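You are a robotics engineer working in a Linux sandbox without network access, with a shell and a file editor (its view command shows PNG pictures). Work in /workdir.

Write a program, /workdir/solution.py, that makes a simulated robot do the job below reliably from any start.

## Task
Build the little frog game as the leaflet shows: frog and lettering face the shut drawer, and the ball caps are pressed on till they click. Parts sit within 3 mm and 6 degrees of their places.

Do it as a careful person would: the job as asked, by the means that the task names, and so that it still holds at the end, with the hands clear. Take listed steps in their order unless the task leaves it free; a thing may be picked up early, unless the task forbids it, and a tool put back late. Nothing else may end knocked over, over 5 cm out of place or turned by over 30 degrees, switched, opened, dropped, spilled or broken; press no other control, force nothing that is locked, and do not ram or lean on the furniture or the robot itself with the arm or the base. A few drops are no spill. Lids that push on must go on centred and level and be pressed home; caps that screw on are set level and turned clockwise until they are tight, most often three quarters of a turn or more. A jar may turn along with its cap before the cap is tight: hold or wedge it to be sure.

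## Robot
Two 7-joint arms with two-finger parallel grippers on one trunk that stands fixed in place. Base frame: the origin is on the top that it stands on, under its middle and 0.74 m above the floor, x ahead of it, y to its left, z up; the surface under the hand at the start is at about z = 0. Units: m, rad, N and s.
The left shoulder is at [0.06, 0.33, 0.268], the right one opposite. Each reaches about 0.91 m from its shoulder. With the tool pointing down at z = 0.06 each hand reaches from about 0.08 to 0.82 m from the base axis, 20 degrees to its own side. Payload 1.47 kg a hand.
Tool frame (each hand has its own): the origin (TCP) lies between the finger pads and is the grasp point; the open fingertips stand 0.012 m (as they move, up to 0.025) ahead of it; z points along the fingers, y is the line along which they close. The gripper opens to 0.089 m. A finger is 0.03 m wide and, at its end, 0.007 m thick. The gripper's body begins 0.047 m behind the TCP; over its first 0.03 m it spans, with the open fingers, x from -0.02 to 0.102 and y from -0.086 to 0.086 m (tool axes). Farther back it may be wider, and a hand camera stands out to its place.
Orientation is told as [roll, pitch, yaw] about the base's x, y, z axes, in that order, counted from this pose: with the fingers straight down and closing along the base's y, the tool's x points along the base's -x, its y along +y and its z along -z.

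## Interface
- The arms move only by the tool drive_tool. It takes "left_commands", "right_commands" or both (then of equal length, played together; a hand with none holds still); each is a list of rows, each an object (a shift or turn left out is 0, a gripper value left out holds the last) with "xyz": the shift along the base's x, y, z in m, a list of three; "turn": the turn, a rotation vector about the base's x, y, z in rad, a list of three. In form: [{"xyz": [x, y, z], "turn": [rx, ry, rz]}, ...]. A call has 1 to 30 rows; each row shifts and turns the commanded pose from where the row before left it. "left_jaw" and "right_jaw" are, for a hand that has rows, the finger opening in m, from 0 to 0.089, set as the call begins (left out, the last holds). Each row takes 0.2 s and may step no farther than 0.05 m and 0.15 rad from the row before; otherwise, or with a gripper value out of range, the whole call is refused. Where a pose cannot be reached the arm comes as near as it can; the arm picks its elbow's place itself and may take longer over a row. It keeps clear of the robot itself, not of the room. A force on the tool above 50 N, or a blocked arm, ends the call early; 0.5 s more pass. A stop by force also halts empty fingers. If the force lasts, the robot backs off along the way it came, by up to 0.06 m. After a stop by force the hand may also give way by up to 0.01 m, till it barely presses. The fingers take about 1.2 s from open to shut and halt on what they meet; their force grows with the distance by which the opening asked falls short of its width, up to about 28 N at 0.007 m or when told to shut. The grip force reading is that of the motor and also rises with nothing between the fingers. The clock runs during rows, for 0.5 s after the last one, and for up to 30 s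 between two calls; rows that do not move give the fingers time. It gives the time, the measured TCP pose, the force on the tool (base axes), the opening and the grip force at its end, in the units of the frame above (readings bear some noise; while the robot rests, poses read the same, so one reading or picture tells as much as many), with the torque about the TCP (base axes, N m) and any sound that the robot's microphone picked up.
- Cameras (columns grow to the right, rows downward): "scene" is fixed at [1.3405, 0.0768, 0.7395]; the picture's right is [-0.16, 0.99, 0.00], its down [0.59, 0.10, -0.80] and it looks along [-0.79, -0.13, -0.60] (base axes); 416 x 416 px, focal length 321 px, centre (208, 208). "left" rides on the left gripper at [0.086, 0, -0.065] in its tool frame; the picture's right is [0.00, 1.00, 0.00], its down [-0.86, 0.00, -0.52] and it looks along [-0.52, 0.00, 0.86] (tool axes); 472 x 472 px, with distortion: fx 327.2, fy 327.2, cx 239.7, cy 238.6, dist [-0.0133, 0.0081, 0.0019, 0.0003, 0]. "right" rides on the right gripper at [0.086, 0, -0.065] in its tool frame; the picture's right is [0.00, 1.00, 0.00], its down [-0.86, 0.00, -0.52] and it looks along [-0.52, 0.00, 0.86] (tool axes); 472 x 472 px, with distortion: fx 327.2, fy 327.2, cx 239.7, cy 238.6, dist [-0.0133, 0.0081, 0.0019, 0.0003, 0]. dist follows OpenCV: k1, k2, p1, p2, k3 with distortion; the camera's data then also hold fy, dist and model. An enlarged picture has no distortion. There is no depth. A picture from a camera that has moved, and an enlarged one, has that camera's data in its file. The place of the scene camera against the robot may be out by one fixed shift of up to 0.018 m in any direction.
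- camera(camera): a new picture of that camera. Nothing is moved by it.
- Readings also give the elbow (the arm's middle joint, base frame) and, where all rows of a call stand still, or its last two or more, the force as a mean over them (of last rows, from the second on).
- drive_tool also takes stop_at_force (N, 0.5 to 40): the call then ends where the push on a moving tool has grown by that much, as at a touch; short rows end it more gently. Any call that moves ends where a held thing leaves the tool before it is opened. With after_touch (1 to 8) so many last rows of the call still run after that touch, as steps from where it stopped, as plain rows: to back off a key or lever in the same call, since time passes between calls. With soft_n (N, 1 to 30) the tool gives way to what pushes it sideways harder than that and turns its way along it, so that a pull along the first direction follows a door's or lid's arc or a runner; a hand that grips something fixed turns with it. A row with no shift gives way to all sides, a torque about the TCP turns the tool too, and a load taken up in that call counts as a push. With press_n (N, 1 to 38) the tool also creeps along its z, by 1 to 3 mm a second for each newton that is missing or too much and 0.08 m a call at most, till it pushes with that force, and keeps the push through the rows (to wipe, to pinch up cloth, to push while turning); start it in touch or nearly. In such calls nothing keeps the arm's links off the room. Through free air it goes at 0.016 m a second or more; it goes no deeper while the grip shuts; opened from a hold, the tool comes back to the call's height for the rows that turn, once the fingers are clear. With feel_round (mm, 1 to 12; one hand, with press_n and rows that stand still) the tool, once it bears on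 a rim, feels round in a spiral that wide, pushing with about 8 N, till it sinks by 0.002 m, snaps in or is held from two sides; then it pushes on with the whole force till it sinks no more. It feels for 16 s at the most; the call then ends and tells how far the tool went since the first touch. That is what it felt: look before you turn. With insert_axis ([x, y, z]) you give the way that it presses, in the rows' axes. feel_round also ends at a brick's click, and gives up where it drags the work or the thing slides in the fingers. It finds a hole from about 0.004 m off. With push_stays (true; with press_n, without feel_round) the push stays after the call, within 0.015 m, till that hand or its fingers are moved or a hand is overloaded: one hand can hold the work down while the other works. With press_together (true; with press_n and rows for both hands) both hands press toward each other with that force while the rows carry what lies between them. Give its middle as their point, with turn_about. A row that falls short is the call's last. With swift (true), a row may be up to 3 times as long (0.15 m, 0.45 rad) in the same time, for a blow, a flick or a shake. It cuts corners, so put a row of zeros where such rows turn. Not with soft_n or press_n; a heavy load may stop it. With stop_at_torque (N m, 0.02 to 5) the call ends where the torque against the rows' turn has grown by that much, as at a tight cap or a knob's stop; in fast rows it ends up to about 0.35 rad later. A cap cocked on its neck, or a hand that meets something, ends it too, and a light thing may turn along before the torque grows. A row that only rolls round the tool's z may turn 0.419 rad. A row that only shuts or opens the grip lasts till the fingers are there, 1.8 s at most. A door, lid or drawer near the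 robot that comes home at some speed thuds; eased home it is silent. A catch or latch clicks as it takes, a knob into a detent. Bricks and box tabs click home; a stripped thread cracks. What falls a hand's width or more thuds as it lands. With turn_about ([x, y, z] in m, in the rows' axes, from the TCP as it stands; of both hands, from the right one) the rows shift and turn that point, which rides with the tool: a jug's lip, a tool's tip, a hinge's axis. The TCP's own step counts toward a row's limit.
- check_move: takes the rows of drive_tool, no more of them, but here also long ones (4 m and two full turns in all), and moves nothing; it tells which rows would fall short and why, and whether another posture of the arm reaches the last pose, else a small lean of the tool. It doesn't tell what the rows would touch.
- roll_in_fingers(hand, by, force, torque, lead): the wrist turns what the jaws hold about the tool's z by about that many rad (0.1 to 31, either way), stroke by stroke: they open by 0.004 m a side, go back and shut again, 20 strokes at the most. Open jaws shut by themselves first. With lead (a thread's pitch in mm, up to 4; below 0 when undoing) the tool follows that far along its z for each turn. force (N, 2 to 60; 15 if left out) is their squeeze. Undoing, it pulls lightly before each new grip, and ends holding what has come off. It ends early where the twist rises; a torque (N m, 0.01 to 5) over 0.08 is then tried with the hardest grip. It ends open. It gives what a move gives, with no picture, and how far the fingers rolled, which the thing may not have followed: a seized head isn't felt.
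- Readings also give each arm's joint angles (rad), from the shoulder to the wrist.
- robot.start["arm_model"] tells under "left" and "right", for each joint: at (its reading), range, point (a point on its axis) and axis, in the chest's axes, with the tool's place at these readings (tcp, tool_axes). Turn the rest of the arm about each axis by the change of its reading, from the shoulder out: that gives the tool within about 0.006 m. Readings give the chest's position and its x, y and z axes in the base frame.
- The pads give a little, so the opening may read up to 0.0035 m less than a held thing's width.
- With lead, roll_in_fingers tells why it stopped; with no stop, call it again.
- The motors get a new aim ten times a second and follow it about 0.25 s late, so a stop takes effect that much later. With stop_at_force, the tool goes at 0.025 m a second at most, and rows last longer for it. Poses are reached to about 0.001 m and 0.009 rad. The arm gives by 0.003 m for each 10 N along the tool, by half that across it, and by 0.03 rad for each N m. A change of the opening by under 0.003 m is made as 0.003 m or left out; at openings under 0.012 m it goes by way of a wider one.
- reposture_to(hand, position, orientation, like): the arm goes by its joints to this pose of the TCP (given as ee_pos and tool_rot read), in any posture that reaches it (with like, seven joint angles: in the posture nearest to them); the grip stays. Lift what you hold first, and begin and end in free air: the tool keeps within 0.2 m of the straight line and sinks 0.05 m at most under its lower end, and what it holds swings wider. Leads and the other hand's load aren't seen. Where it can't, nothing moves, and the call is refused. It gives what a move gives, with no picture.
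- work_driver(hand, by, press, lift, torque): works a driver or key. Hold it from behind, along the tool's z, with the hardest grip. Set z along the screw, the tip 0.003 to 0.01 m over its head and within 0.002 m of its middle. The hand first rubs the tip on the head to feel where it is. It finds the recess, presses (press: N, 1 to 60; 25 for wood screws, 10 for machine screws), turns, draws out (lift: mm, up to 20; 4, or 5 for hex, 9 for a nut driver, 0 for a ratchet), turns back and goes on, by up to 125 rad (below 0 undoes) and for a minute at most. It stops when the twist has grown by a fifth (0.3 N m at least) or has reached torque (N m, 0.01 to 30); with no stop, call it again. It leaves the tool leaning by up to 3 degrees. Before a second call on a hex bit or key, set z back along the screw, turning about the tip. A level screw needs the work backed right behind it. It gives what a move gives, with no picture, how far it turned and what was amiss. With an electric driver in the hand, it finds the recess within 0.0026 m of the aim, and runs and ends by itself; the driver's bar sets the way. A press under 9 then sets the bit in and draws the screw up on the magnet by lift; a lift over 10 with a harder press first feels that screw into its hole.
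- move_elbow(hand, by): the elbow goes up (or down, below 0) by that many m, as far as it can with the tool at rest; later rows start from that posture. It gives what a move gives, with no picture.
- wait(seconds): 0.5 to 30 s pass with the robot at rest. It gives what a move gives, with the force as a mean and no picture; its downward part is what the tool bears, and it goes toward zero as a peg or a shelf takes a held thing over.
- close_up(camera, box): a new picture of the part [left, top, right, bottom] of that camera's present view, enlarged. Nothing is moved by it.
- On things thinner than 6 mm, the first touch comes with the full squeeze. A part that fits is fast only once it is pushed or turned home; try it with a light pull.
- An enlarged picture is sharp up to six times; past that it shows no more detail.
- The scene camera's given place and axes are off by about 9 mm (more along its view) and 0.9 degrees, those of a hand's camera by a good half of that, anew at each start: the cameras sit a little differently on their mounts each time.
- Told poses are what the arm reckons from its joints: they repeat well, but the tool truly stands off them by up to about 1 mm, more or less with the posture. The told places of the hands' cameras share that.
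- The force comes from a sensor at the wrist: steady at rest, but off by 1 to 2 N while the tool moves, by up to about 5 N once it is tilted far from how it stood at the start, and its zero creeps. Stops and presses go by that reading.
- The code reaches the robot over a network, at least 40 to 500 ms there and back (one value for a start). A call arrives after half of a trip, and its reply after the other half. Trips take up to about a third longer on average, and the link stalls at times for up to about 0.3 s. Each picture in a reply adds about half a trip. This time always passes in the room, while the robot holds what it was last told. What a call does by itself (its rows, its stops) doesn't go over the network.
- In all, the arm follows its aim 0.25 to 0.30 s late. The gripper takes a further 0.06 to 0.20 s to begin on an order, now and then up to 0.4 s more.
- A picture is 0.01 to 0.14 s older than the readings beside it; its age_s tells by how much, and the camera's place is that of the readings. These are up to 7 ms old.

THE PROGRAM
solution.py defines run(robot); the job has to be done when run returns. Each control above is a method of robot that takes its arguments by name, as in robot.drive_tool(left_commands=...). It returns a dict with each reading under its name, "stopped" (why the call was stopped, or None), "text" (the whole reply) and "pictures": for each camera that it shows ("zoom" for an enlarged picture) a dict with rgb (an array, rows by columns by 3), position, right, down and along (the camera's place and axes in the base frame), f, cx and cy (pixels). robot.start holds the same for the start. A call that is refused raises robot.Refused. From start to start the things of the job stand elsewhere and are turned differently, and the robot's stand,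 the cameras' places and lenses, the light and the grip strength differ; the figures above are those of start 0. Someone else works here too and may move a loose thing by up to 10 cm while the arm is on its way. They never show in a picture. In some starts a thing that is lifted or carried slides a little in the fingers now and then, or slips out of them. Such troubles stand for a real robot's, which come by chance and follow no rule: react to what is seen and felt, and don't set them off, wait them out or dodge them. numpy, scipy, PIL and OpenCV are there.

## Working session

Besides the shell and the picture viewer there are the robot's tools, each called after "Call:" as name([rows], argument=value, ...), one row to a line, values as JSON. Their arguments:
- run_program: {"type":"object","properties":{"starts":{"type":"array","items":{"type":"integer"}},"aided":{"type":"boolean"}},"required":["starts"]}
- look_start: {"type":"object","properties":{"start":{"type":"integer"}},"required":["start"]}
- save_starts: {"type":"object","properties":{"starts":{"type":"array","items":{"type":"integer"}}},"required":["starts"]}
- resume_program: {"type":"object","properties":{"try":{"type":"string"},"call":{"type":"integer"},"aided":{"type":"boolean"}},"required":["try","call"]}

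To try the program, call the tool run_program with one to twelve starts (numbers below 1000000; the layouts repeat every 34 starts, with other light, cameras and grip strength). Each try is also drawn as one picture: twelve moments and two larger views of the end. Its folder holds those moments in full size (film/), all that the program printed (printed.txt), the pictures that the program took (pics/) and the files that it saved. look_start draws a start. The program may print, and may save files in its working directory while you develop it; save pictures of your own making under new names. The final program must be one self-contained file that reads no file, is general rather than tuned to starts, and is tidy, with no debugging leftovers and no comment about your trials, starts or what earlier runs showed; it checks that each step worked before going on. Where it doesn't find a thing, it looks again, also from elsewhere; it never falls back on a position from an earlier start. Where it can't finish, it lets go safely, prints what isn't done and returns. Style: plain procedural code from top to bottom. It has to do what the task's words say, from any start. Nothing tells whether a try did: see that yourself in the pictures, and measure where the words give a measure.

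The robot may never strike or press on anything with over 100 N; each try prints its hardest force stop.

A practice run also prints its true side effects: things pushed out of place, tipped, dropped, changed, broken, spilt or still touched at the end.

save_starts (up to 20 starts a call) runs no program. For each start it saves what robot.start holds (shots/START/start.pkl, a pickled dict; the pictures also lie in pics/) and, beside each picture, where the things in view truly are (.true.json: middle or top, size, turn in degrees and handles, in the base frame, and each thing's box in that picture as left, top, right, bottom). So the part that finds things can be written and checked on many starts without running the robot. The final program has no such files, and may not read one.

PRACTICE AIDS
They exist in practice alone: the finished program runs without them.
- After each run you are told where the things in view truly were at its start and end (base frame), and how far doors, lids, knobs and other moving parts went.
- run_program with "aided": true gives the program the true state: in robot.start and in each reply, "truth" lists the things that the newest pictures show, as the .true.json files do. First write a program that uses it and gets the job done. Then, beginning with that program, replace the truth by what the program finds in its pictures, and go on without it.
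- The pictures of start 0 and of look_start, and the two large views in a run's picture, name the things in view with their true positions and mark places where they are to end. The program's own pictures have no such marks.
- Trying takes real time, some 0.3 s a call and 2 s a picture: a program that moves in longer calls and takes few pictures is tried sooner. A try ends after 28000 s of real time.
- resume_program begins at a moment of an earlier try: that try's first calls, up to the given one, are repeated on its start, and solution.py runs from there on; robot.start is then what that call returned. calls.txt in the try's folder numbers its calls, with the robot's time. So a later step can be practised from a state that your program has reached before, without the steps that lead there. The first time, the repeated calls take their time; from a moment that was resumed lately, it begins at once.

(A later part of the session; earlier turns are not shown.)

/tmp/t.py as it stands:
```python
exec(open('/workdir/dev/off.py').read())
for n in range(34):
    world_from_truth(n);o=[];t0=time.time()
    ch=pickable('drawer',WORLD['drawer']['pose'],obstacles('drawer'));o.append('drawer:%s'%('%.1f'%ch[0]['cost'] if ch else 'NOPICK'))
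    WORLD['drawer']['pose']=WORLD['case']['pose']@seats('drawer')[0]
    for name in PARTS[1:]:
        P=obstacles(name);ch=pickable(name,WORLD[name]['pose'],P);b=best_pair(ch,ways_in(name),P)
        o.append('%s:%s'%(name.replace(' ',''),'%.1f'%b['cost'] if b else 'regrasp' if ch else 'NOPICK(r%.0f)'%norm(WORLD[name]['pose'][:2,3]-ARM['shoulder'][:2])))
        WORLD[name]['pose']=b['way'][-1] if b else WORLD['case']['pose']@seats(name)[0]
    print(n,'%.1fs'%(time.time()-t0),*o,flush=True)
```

```bash
cd /workdir; ls; ls src dev; wc -l src/*
```

```text
backup
dev
pics
runs
shots
solution.py
src
start0
dev:
build.py
cover.py
deckfit.py
drop.py
drop_plan.py
drops.py
full.py
hook.py
lanes.py
lay.py
lg.sh
mont.py
off.py
og.py
searchset.py
searchtest.py
shape.py
slides.py
sum.py
survey_lib.py
t.py
t_arg
views.py
vis.py

src:
10_geometry.py
20_models.py
30_vision.py
40_search.py
50_motion.py
60_survey.py
70_grasps.py
75_lane.py
80_handling.py
90_steps.py
   117 src/10_geometry.py
   178 src/20_models.py
   221 src/30_vision.py
   167 src/40_search.py
   306 src/50_motion.py
   238 src/60_survey.py
   275 src/70_grasps.py
   127 src/75_lane.py
   400 src/80_handling.py
   235 src/90_steps.py
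  2264 total
```

```bash
cd /workdir; cat dev/build.py dev/hook.py dev/full.py dev/drop.py dev/t.py
```

```text
import glob,sys,re
s=''.join(open(f).read() for f in sorted(glob.glob('/workdir/src/[0-9]*.py')))
if len(sys.argv)==1: s=re.sub(r'(?m)^ +trace\(.*\n','',s)
for f in sys.argv[1:]: s+='\n\n'+open('/workdir/dev/'+f+'.py').read()
compile(s,'solution.py','exec');open('/workdir/solution.py','w').write(s);print(len(s.split('\n')),'lines')
# ---- development hooks
import pickle as _pickle, time as _time, glob as _glob, traceback as _tb
np.set_printoptions(precision=1, suppress=True, linewidth=200)
_print = print
def print(*a):
    with open('log.txt', 'a') as f: _print(*a, file=f)
DEV = dict(calls=0, views=0, truth=None, quiet=False)
def six(T): return np.r_[T[:3,3], Rotation.from_matrix(T[:3,:3]).as_rotvec()/DEG]
_KIND={'game case':'case','score drawer':'drawer','frog':'frog','ball cap':'cap','mill wheel':'wheel','mill post':'post','bridge':'bridge','back board':'back','side board':'side','leaflet':'leaflet'}
def true_body(t):
    k=_KIND[t['name']];c=1000*np.array(t['centre']);T=flat(c[0],c[1],t['yaw']*DEG,c[2])
    if k=='leaflet': return body_of(k,flat(c[0],c[1],t['yaw']*DEG)@shift(0,-96.5,0))
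    if k=='cap' and t['tilt']>45: T=T@spin(PI/2*Y_AXIS)
    co=corners_of(body_of(k,np.eye(4)));m=(co.min(0)+co.max(0))/2
    if k=='case': m[2]=88.5
    return body_of(k,T@shift(*-m))
class _Proxy:
    def __init__(s, robot): s._r = robot; s.start = robot.start; s.Refused = robot.Refused
    def __getattr__(s, name):
        f = getattr(s._r, name)
        def call(**kw):
            DEV['calls'] += 1
            r = f(**kw)
            if r.get('truth'): DEV['truth'] = r['truth']
            if name in ('camera', 'close_up'): return r
            extra = [l for l in r['text'].split('\n') if l.split(':')[0] not in r and 'joints allow' not in l and l.strip()]
            opts = {k: (round(v, 4) if isinstance(v, float) else v) for k, v in kw.items() if 'commands' not in k and k not in ('position', 'orientation', 'like')}
            print('   #%d %.0fs %s' % (DEV['calls'], r['time_s'], name[:5]), len(kw.get('right_commands', [])), opts or '', 1000*np.array(r['right_ee_pos']), 'F', np.array(r['right_force']),
                  'w %.1f' % (1000*r['right_width']), 'j', np.array(r['right_joint angles'])[[2, 6]], (r['stopped'] or '')[:95], extra or '', 'HEARD ' + r['heard'] if r.get('heard') else '')
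            return r
        return call
_look = look
def look(camera='right', middle=None, radius=None):
    DEV['truth'] = None
    v = _look(camera, middle, radius); DEV['views'] += 1; v['n'] = DEV['views']
    _pickle.dump(dict(view={k: (x if k != 'rgb' else x.astype(np.float16)) for k, x in v.items() if k not in ('masks', 'screens')}, joints=ARM['reading']['right_joint angles'], tool=ARM['tool'], width=ARM['width'], truth=DEV['truth'], grey=dict(GREY), mount=dict(MOUNT),
        world={k: _lean(b) for k, b in WORLD.items()}, held=ARM['held'], hold=ARM['hold'], call=DEV['calls']), open('v_%03d.pkl' % DEV['views'], 'wb'))
    print('   #%d view %d %s' % (DEV['calls'], DEV['views'], camera))
    return v
def _lean(b): return {k: x for k, x in b.items() if k not in ('matches', 'pieces')}
def save_state(tag, **more):
    print('=== STATE', tag, 'call', DEV['calls'])
    arm = {k: x for k, x in ARM.items() if k not in ('robot', 'reading')}
    _pickle.dump(dict(arm=arm, world={k: _lean(b) for k, b in WORLD.items()}, mount=MOUNT, grey=GREY, dev=dict(DEV), more=more), open('s_%s.pkl' % tag, 'wb'))
def load_state(robot, run, tag):
    a = str(run).split('.')
    s = _pickle.load(open(_glob.glob('/workdir/runs/%03d_start%s/s_%s.pkl' % (int(a[0]), a[1] if len(a) > 1 else '*', tag))[0], 'rb'))
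    ARM.update(s['arm'], robot=robot); ARM.setdefault('heard', ''); ARM.setdefault('used', []); MOUNT.update(s['mount']); GREY.update(s['grey']); DEV.update(s['dev'])
    WORLD.clear(); WORLD.update({k: dict(b, pieces=PIECES[b['kind']]) for k, b in s['world'].items()})
    if 'offset' not in ARM:
        lens = frame(ARM['lens'][:3, :3], LENS_PLACE); ARM.update(lens=lens, offset=(told_eye(ARM['start']['pictures']['right']) @ inv(lens) - forward([ARM['start']['arm_model']['right']['at']])[0][0])[:3, 3])
    if robot is not None: note(robot.start)
    return s['more']
def trace(*a): print('  *', *[round(float(x), 2) if isinstance(x, float) else x for x in a])
def truth(kind):
    look()
    return [(np.array(t['centre'])*1000, t['yaw'], t.get('tilt')) for t in DEV['truth'] or [] if _KIND[t['name']] == kind]
def load_view(robot, run, tag, n):
    load_state(robot, run, tag); a = str(run).split('.')
    d = _pickle.load(open('/workdir/runs/%03d_start%s/v_%03d.pkl' % (int(a[0]), a[1], n), 'rb'))
    WORLD.clear(); WORLD.update({k: dict(b, pieces=PIECES[b['kind']]) for k, b in d['world'].items()})
    ARM.update(held=d['held'], hold=d['hold']); DEV.update(calls=d['call'], views=n)
    if d['held']: ARM.update(grasp=dict(hold=d['hold'], width=d['width'], jaw=d['width'] + 14, cost=0), origin=dict(WORLD[d['held']]))
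_fit_part, _run, _find_again, _examine = fit_part, run, find_again, examine
def fit_part(name):
    save_state(name.replace(' ', ''))
    try: _fit_part(name)
    except Failed as e:
        trace('GAVE UP', name, e, truth(WORLD[name]['kind'])); _print('gave up', name); raise
def run(robot):
    try: _run(_Proxy(robot))
    except Exception: print(_tb.format_exc()); _print('EXC', _tb.format_exc()[-200:])
    print('=== END')
def find_again(name):
    trace('AGAIN', name); save_state('again%d' % DEV['calls']); old = WORLD[name]['pose']; _find_again(name); trace('AGAIN found', name, six(WORLD[name]['pose']), 'moved', WORLD[name]['pose'][:2, 3] - old[:2, 3])
def examine(name, spot):
    b = _examine(name, spot); trace('AGAIN examined', spot, b['merit'], b['score']); return b
# practice only: lets parts fall on their way, to try the recovery
DROP = dict(parts=[], skip=False, done=set(), rng=None)
exec(open('/workdir/dev/drop_plan.py').read())
class _Skip(Exception): pass
_travel, _fit_part2, _begin, _free_hand = travel, fit_part, begin, free_hand
def begin(robot):
    _begin(robot); seed = int(abs(robot.start['right_ee_pos'][0]) * 1e6 + robot.start['pictures']['scene']['rgb'].sum()) % 100000
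    DROP['rng'] = np.random.default_rng(seed); plan_drops(DROP, DROP['rng']); trace('DROPS', DROP['parts'])
def tell(name):
    seen = []
    for cam in ('scene', 'right'):
        look(cam); seen += [str((np.array(t['centre']) * 1000).round()) + ' yaw %s tilt %s' % (t['yaw'], t.get('tilt')) for t in DEV['truth'] or [] if _KIND[t['name']] == WORLD[name]['kind']]
    trace('TRUTH', name, sorted(set(seen)))
def travel(goal, jaw=None):
    name = ARM['held']
    if name in DROP['parts'] and name not in DROP['done'] and DROP.get('step') == name:
        DROP['done'].add(name); over, down = free_route(goal); poses = thinned(over + down); k = DROP['rng'].integers(1, len(poses) + 1)
        drive(poses[:k]); w = min(89, ARM['width'] + 12) / 1000; trace('DROP', name, k, len(poses), ARM['tool'][:3, 3])
        drive(poses[k:k + 2] or [shift(z=1) @ ARM['tool']], right_jaw=w); stay(5); tell(name)
        raise Failed('DROPPED')
    _travel(goal, jaw)
def free_hand():
    name = ARM['held']
    try: _free_hand()
    finally:
        if DROP['skip'] and name in DROP['done']: tell(name); save_state('fallen_' + name.replace(' ', '')); raise _Skip()
def fit_part(name):
    DROP['step'] = name
    try: _fit_part2(name)
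    except _Skip: pass
    except Failed:
        if ARM['held']: raise
        WORLD[name]['lost'] = True; DROP['skip_end'] = True
_inspect_game = inspect_game
def inspect_game(): return [] if DROP['skip'] or DROP.get('skip_end') else _inspect_game()
def run(robot):
    a=open('/workdir/dev/t_arg').read().split()
    load_state(_Proxy(robot),a[0],a[1])
    try:
        for name in [n.replace('_',' ') for n in a[2:]]:
            if '=' in name or '(' in name: exec(name.replace(' ','_').replace('~',' ')); continue
            _fit_part(name); _print('done',name)
    except Failed as e: _print('FAILED',e)
    except Exception: print(_tb.format_exc()); _print('EXC', _tb.format_exc()[-400:])
    clear_hand()
```

```bash
cd /workdir; cat src/10_geometry.py src/20_models.py
```

```text
"""Builds the little frog game in the order of its leaflet.

Every part is known by a model made of convex pieces. It is found by matching
that model to the colours and edges in the pictures, taken with a grasp that
fits both where it lies and where it goes, measured again in the hand, put in
by feel and then checked in its place. The right arm does the work.

Lengths are in mm, angles in rad, and poses are 4 x 4 matrices.
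"""
import bisect
import contextlib
import functools
import itertools

import cv2
import numpy as np
from numpy.linalg import inv, norm
from scipy import ndimage, optimize, sparse, spatial
from scipy.spatial.transform import Rotation

PI = np.pi
DEG = PI / 180
X_AXIS, Y_AXIS, Z_AXIS = np.eye(3)


# ---------------------------------------------------------------- geometry

def shift(x=0.0, y=0.0, z=0.0):
    pose = np.eye(4)
    pose[:3, 3] = x, y, z
    return pose


def spin(vector):
    pose = np.eye(4)
    pose[:3, :3] = cv2.Rodrigues(np.asarray(vector, float))[0]
    return pose


def frame(axes, place):
    pose = shift(*place)
    pose[:3, :3] = Rotation.from_matrix(axes).as_matrix()
    return pose


def twist(six):
    return shift(*six[:3]) @ spin(six[3:])


def flat(x, y, yaw, z=0.0):
    return shift(x, y, z) @ spin(yaw * Z_AXIS)


def carry(pose, points):
    return np.asarray(points, float) @ pose[:3, :3].T + pose[:3, 3]


def turn_between(first, second):
    """The rotation vector, in base axes, that turns one pose into the other."""
    return Rotation.from_matrix(second[:3, :3] @ first[:3, :3].T).as_rotvec()


def yaw_of(pose):
    return np.arctan2(pose[1, 0], pose[0, 0])


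def unit(vectors):
    return vectors / (norm(vectors, axis=-1, keepdims=True) + 1e-12)


def ramp(values, low, high):
    return np.clip((values - low) / (high - low), 0, 1)


def level_grid(middle, reach, step):
    steps = np.arange(-int(reach / step), int(reach / step) + 1) * step
    return np.stack(np.meshgrid(steps, steps, [0], indexing='ij'), -1)[:, :, 0] + np.asarray(middle, float)


def solid(colour, points):
    points = np.asarray(points, float)
    hull = spatial.ConvexHull(points)
    middle = points.mean(0)
    return dict(colour=colour, corners=points, faces=hull.simplices, middle=middle,
                planes=np.unique(hull.equations.round(6), axis=0),
                radius=norm(points - middle, axis=1).max())


def box(colour, xs, ys, zs, pose=np.eye(4)):
    return solid(colour, carry(pose, list(itertools.product(xs, ys, zs))))


def slab(colour, outline, half):
    """An outline in x and z, as thick along y as twice half."""
    return solid(colour, [(x, y, z) for x, z in outline for y in (-half, half)])


def lathe(colour, profile, pose=np.eye(4), sides=24):
    angles = np.arange(sides) * 2 * PI / sides
    return solid(colour, carry(pose, [(r * np.cos(a), r * np.sin(a), z) for r, z in profile for a in angles]))


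def egg(colour, middle, radii, tilt=0.0):
    profile = [(np.sin(a), np.cos(a)) for a in np.linspace(0.15, PI - 0.15, 9)]
    return lathe(colour, profile, shift(*middle) @ spin(tilt * X_AXIS) @ np.diag([*radii, 1]), 18)


def skin(pieces, spacing=4.0):
    """Points all over the surface of the pieces."""
    points = [piece['corners'] for piece in pieces]
    for piece in pieces:
        for a, b, c in piece['corners'][piece['faces']]:
            count = int(max(norm(b - a), norm(c - a), norm(c - b)) / spacing) + 1
            i, j = np.triu_indices(count + 1)
            points.append(a + np.outer(i, b - a) / count + np.outer(j - i, c - a) / count)
    points = np.vstack(points)
    return points[np.unique(np.round(points / spacing * 1.3), axis=0, return_index=True)[1]]


# ---------------------------------------------------------------- the parts

FLOOR, DECK = 9.0, 58.0
SHORT_TOP, TALL_TOP, PIN_TOP = 93.0, 168.0, 177.0
LEAN = 1 / np.tan(60 * DEG)  # how far the leaflet's face leans back for each mm of height
SIDES = (-1, 1)
ALONG_X, ALONG_Y = spin(PI / 2 * Y_AXIS), spin(PI / 2 * X_AXIS)


def sockets(height, places):
    """Square holes in a top at that height, each given by its x, y and half sizes."""
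    return [box('hole', (x - w, x + w), (y - d, y + d), (height, height + 0.02)) for x, y, w, d in places]


def case_pieces():
    """Origin on the table under the middle; the opening faces -y."""
    pieces = [box('green', (-120, 120), (-110, 110), (3, FLOOR)),
              box('green', (-120, 120), (100, 110), (FLOOR, DECK - 12))]
    pieces += [box('green', (s * 100, s * 120), (-110, 110), (FLOOR, DECK - 12)) for s in SIDES]
    pieces += [box('cream', (-120, 120), (-110, 110), (DECK - 12, DECK))]
    pieces += [lathe('hole', [(16, DECK), (16, DECK + 0.02)], shift(x, y)) for x in (-68, 0, 68) for y in (-64, 2, 64)]
    pieces += sockets(DECK, [(x + s * 23.5, 2, 4.2, 4.6) for x in (-68, 68) for s in SIDES] + [(s * 26, -64, 4.6, 6.6) for s in SIDES])
    for s in SIDES:
        pieces += [box('green', (s * 98, s * 120), (-110, -88), (DECK, SHORT_TOP)),
                   box('green', (s * 98, s * 120), (88, 110), (DECK, TALL_TOP)),
                   lathe('steel', [(3.7, TALL_TOP), (3.7, PIN_TOP - 2), (2.6, PIN_TOP)], shift(s * 110, 100)),
                   lathe('steel', [(3, DECK), (3, DECK + 7), (1.8, DECK + 9)], shift(0, 2 + s * 22))]
    return pieces


def drawer_pieces():
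    """Origin at the bottom, in the middle of the front plate's back; the knob faces -y."""
    flank = [(98, 0), (98, 185), (93, 195)]
    pieces = [solid('wood', [(s * x, y, z) for s in SIDES for x, y in flank for z in (0, 4)]),
              box('wood', (-93, 93), (190, 195), (4, 32))]
    for s in SIDES:
        pieces += [solid('wood', [(s * x, y, z) for x, y in flank + [(93, 0)] for z in (4, 32)]),
                   box('wood', (s * 31.5, s * 36.5), (0, 190), (4, 32))]
    knob = shift(0, -8, 19) @ ALONG_Y
    return pieces + [box('yellow', (-108, 108), (-7.8, 0), (0.5, 37)), lathe('red', [(5.5, 0), (5.5, 9)], knob),
                     lathe('red', [(5.5, 9), (11, 13), (11, 20.5), (6.5, 23.5)], knob)]


def frog_pieces():
    """Origin under the middle of its plate; it faces -y."""
    pieces = [box('frog', (-23, 23), (-29, 29), (0, 10)), egg('frog', (0, 5, 29.5), (18, 24.5, 17), -0.58)]
    for s in SIDES:
        pieces += [egg('frog', (s * 16.3, 10.7, 21), (6.3, 16.4, 9.7), -0.1), egg('frog', (s * 12, -17, 21), (3.7, 3.7, 12))]
    pieces += [egg('frog', (0, -18.4, 38), (16.4, 16.7, 5.4), 0.16), egg('red', (0, -9.4, 45), (13.9, 11.5, 7.4)),
               egg('frog', (0, -14.1, 56), (17.8, 18.8, 6), -0.49)]
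    return pieces + [egg('yellow', (s * 10, -10, 61), (5, 5, 5)) for s in SIDES]


def peg(colour, x, half_x, half_y):
    return solid(colour, [(x + i * (half_x - cut), j * (half_y - cut), z)
                          for i in SIDES for j in SIDES for cut, z in ((0, 0), (0, -8), (2, -10))])


def bridge_pieces():
    """Origin between its shoulders."""
    ring = [[(r * np.cos(a), 17 + r * np.sin(a)) for r in (19, 29)] for a in np.linspace(0, PI, 9)]
    return ([peg('blue', s * 23.5, 3.6, 4) for s in SIDES]
            + [box('blue', (s * 19, s * 29), (-6, 6), (0, 17)) for s in SIDES]
            + [slab('blue', first + second, 6) for first, second in zip(ring, ring[1:])])


def post_pieces():
    """Origin at its shoulder; the notch runs along x."""
    prongs = [solid('black', [(x, s * y, z) for x in (-6, 6) for y, z in ((3, 27), (9, 27), (9, 40), (6, 40), (3, 33))])
              for s in SIDES]
    return [peg('black', 0, 4, 6), box('black', (-6, 6), (-9, 9), (0, 27))] + prongs


def wheel_pieces():
    """Origin in its middle; the axle runs along x."""
    return ([lathe('steel', [(1.5, -31), (2.4, -29), (2.4, 29), (1.5, 31)], ALONG_X), lathe('red', [(4.9, -19), (4.9, 19)], ALONG_X)]
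            + [box('red', (-16, 16), (-19, 19), (-1.3, 1.3), spin(s * PI / 4 * X_AXIS)) for s in SIDES])


def cap_pieces():
    """Origin under the middle of its foot."""
    return [lathe('red', [(12.5, 0), (12.5, 11), (7, 13)]),
            lathe('red', [(7, 13), (11, 18), (12.5, 24), (10.5, 31), (5.2, 35)])]


def back_pieces():
    """Origin in the middle of the bottom edge; the lettering faces -y."""
    arc = [(x, 132 - 147.3 + np.sqrt(147.3 ** 2 - x * x)) for x in np.linspace(-103, 103, 17)]
    return [slab('yellow', [(-103, 0), (103, 0)] + arc, 3), box('red', (-55, 55), (-3.2, -3), (72, 112))]


def side_pieces():
    """Origin in the middle of the bottom edge; the tall end is at +x."""
    return [slab('yellow', [(-93, 0), (93, 0), (93, 98), (60, 94), (-93, 30)], 3)]


@functools.lru_cache(maxsize=64)
def hand_boxes(width, play=0):
    """Low and high corners, in the tool's frame, of boxes that cover the gripper as it opens from this width by the play."""
    half, tip = width / 2, finger_tip(width)
    fingers = [(16, 7, 38.5, 0), (9, 14, 40, 8.5), (14, 17, 50, 39), (8, 28, 60, 45), (8, 48, 90, 58)]
    boxes = [((-x, x), (s * half, s * (half + play / 2 + y)), (tip - far, tip - near)) for x, y, far, near in fingers for s in SIDES]
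    boxes += [((-24, 24), (-52, 52), (-100, -46)), ((-37, 37), (-52, 52), (-160, -100)), ((-46, 46), (-46, 46), (-230, -160)),
              ((-58, -24), (-16, 16), (-122, -78)), ((24, 112), (-16, 16), (-104, -78)), ((72, 112), (-16, 16), (-78, -62))]
    return np.sort(np.array(boxes, float), axis=2).transpose(2, 0, 1)


def finger_tip(width):
    """How far the finger tips stand ahead of the tool's origin at this opening."""
    return np.sqrt(55 ** 2 - (width / 2 - 9) ** 2) - 30


def hand_body(pose, width):
    low, high = hand_boxes(width)
    return dict(pose=pose, pieces=[box('hand', *zip(a, b)) for a, b in zip(low[:10], high[:10])]
                + [box('hand', (-24, 24), (-52, 52), (-160, -46))])


def arm_body(chain, tool):
    """The arm's links and the hand's camera, as they hide things from the scene camera."""
    ball = egg('hand', (0, 0, 0), (52, 52, 52))['corners'][::5]
    ends = np.vstack([chain[[0, 3, 4, 6]], carry(tool, (0, 0, -150))])
    links = [solid('hand', np.vstack([first + ball, second + ball])) for first, second in zip(ends, ends[1:])]
    return dict(pose=np.eye(4), pieces=links + [box('hand', (24, 112), (-16, 16), (-104, -62), tool)])


PIECES = {'case': case_pieces(), 'drawer': drawer_pieces(), 'frog': frog_pieces(), 'bridge': bridge_pieces(),
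          'post': post_pieces(), 'wheel': wheel_pieces(), 'cap': cap_pieces(), 'back': back_pieces(), 'side': side_pieces()}
PIECES['peg rack'] = [box('wood', (-125, 125), (-40, 40), (0, 16.5))] + sockets(16.5, [(x, 0, 4.6, 6.6) for x in (-95, -45)])
PIECES['peg rack'] += sockets(16.5, [(x, s * 23.5, 4.6, 4.2) for x in (25, 100) for s in SIDES])
PIECES['board rack'] = [box('wood', (-120, 120), (-70, 70), (0, 22))] + sockets(22, [(0, y, 104.5, 3.6) for y in (-50, 0, 50)])
PIECES['leaflet'] = [solid('paper', [(x, y, z) for x in (-230, 230) for y, z in ((0, 0), (268 * LEAN, 268), (197, 0))])]
PIECES['robot'] = [box('steel', (-120, 85), (-33, 33), (0, 112)), lathe('steel', [(20, 0), (20, 500)])]
PIECES['robot'] += [lathe('steel', [(68, 0), (68, height)], shift(60, y)) for y, height in ((-330, 330), (330, 580))]

SLOTS = {'peg rack': [('post', flat(x, 0, 0, 16)) for x in (-95, -45)] + [('bridge', flat(x, 0, PI / 2, 16)) for x in (25, 100)],
         'board rack': [('back', shift(0, 50, 4))] + [('side', shift(0, y, 4)) for y in (0, -50)]}
PARTS = ['drawer', 'frog', 'bridge 1', 'bridge 2', 'post 1', 'post 2', 'wheel', 'back', 'side 1', 'side 2', 'cap 1', 'cap 2']
BOARDS = ('back', 'side')
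WORLD = {}  # every known thing by name; a part that sits in the case or a rack also has that base and its seat there


def body_of(kind, pose):
    return dict(kind=kind, pose=pose, pieces=PIECES[kind])


def corners_of(body):
    return carry(body['pose'], np.vstack([piece['corners'] for piece in body['pieces']]))


def extent(body):
    """The middle of a body and the radius of a ball round it."""
    corners = corners_of(body)
    middle = (corners.min(0) + corners.max(0)) / 2
    return middle, norm(corners - middle, axis=1).max()


SKINS = {kind: skin(pieces, np.clip(extent(body_of(kind, np.eye(4)))[1] / 35, 2.5, 8)) for kind, pieces in PIECES.items()}


def contents(name):
    return [part for part, body in WORLD.items() if body.get('base') == name]


def filled(kind, pose):
    """A body with the parts that sit in it; a rack that isn't known yet is full."""
    slots = [(WORLD[part]['kind'], WORLD[part]['seat']) for part in contents(kind)] if kind in WORLD else SLOTS.get(kind, [])
    extra = [solid(piece['colour'], carry(slot, piece['corners'])) for part, slot in slots for piece in PIECES[part]]
    return dict(kind=kind, pose=pose, pieces=PIECES[kind] + extra)


def move_base(name, pose):
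    """Sets the pose of a thing, and of the parts that sit in it."""
    WORLD[name]['pose'] = pose
    for part in contents(name):
        WORLD[part]['pose'] = pose @ WORLD[part]['seat']
```

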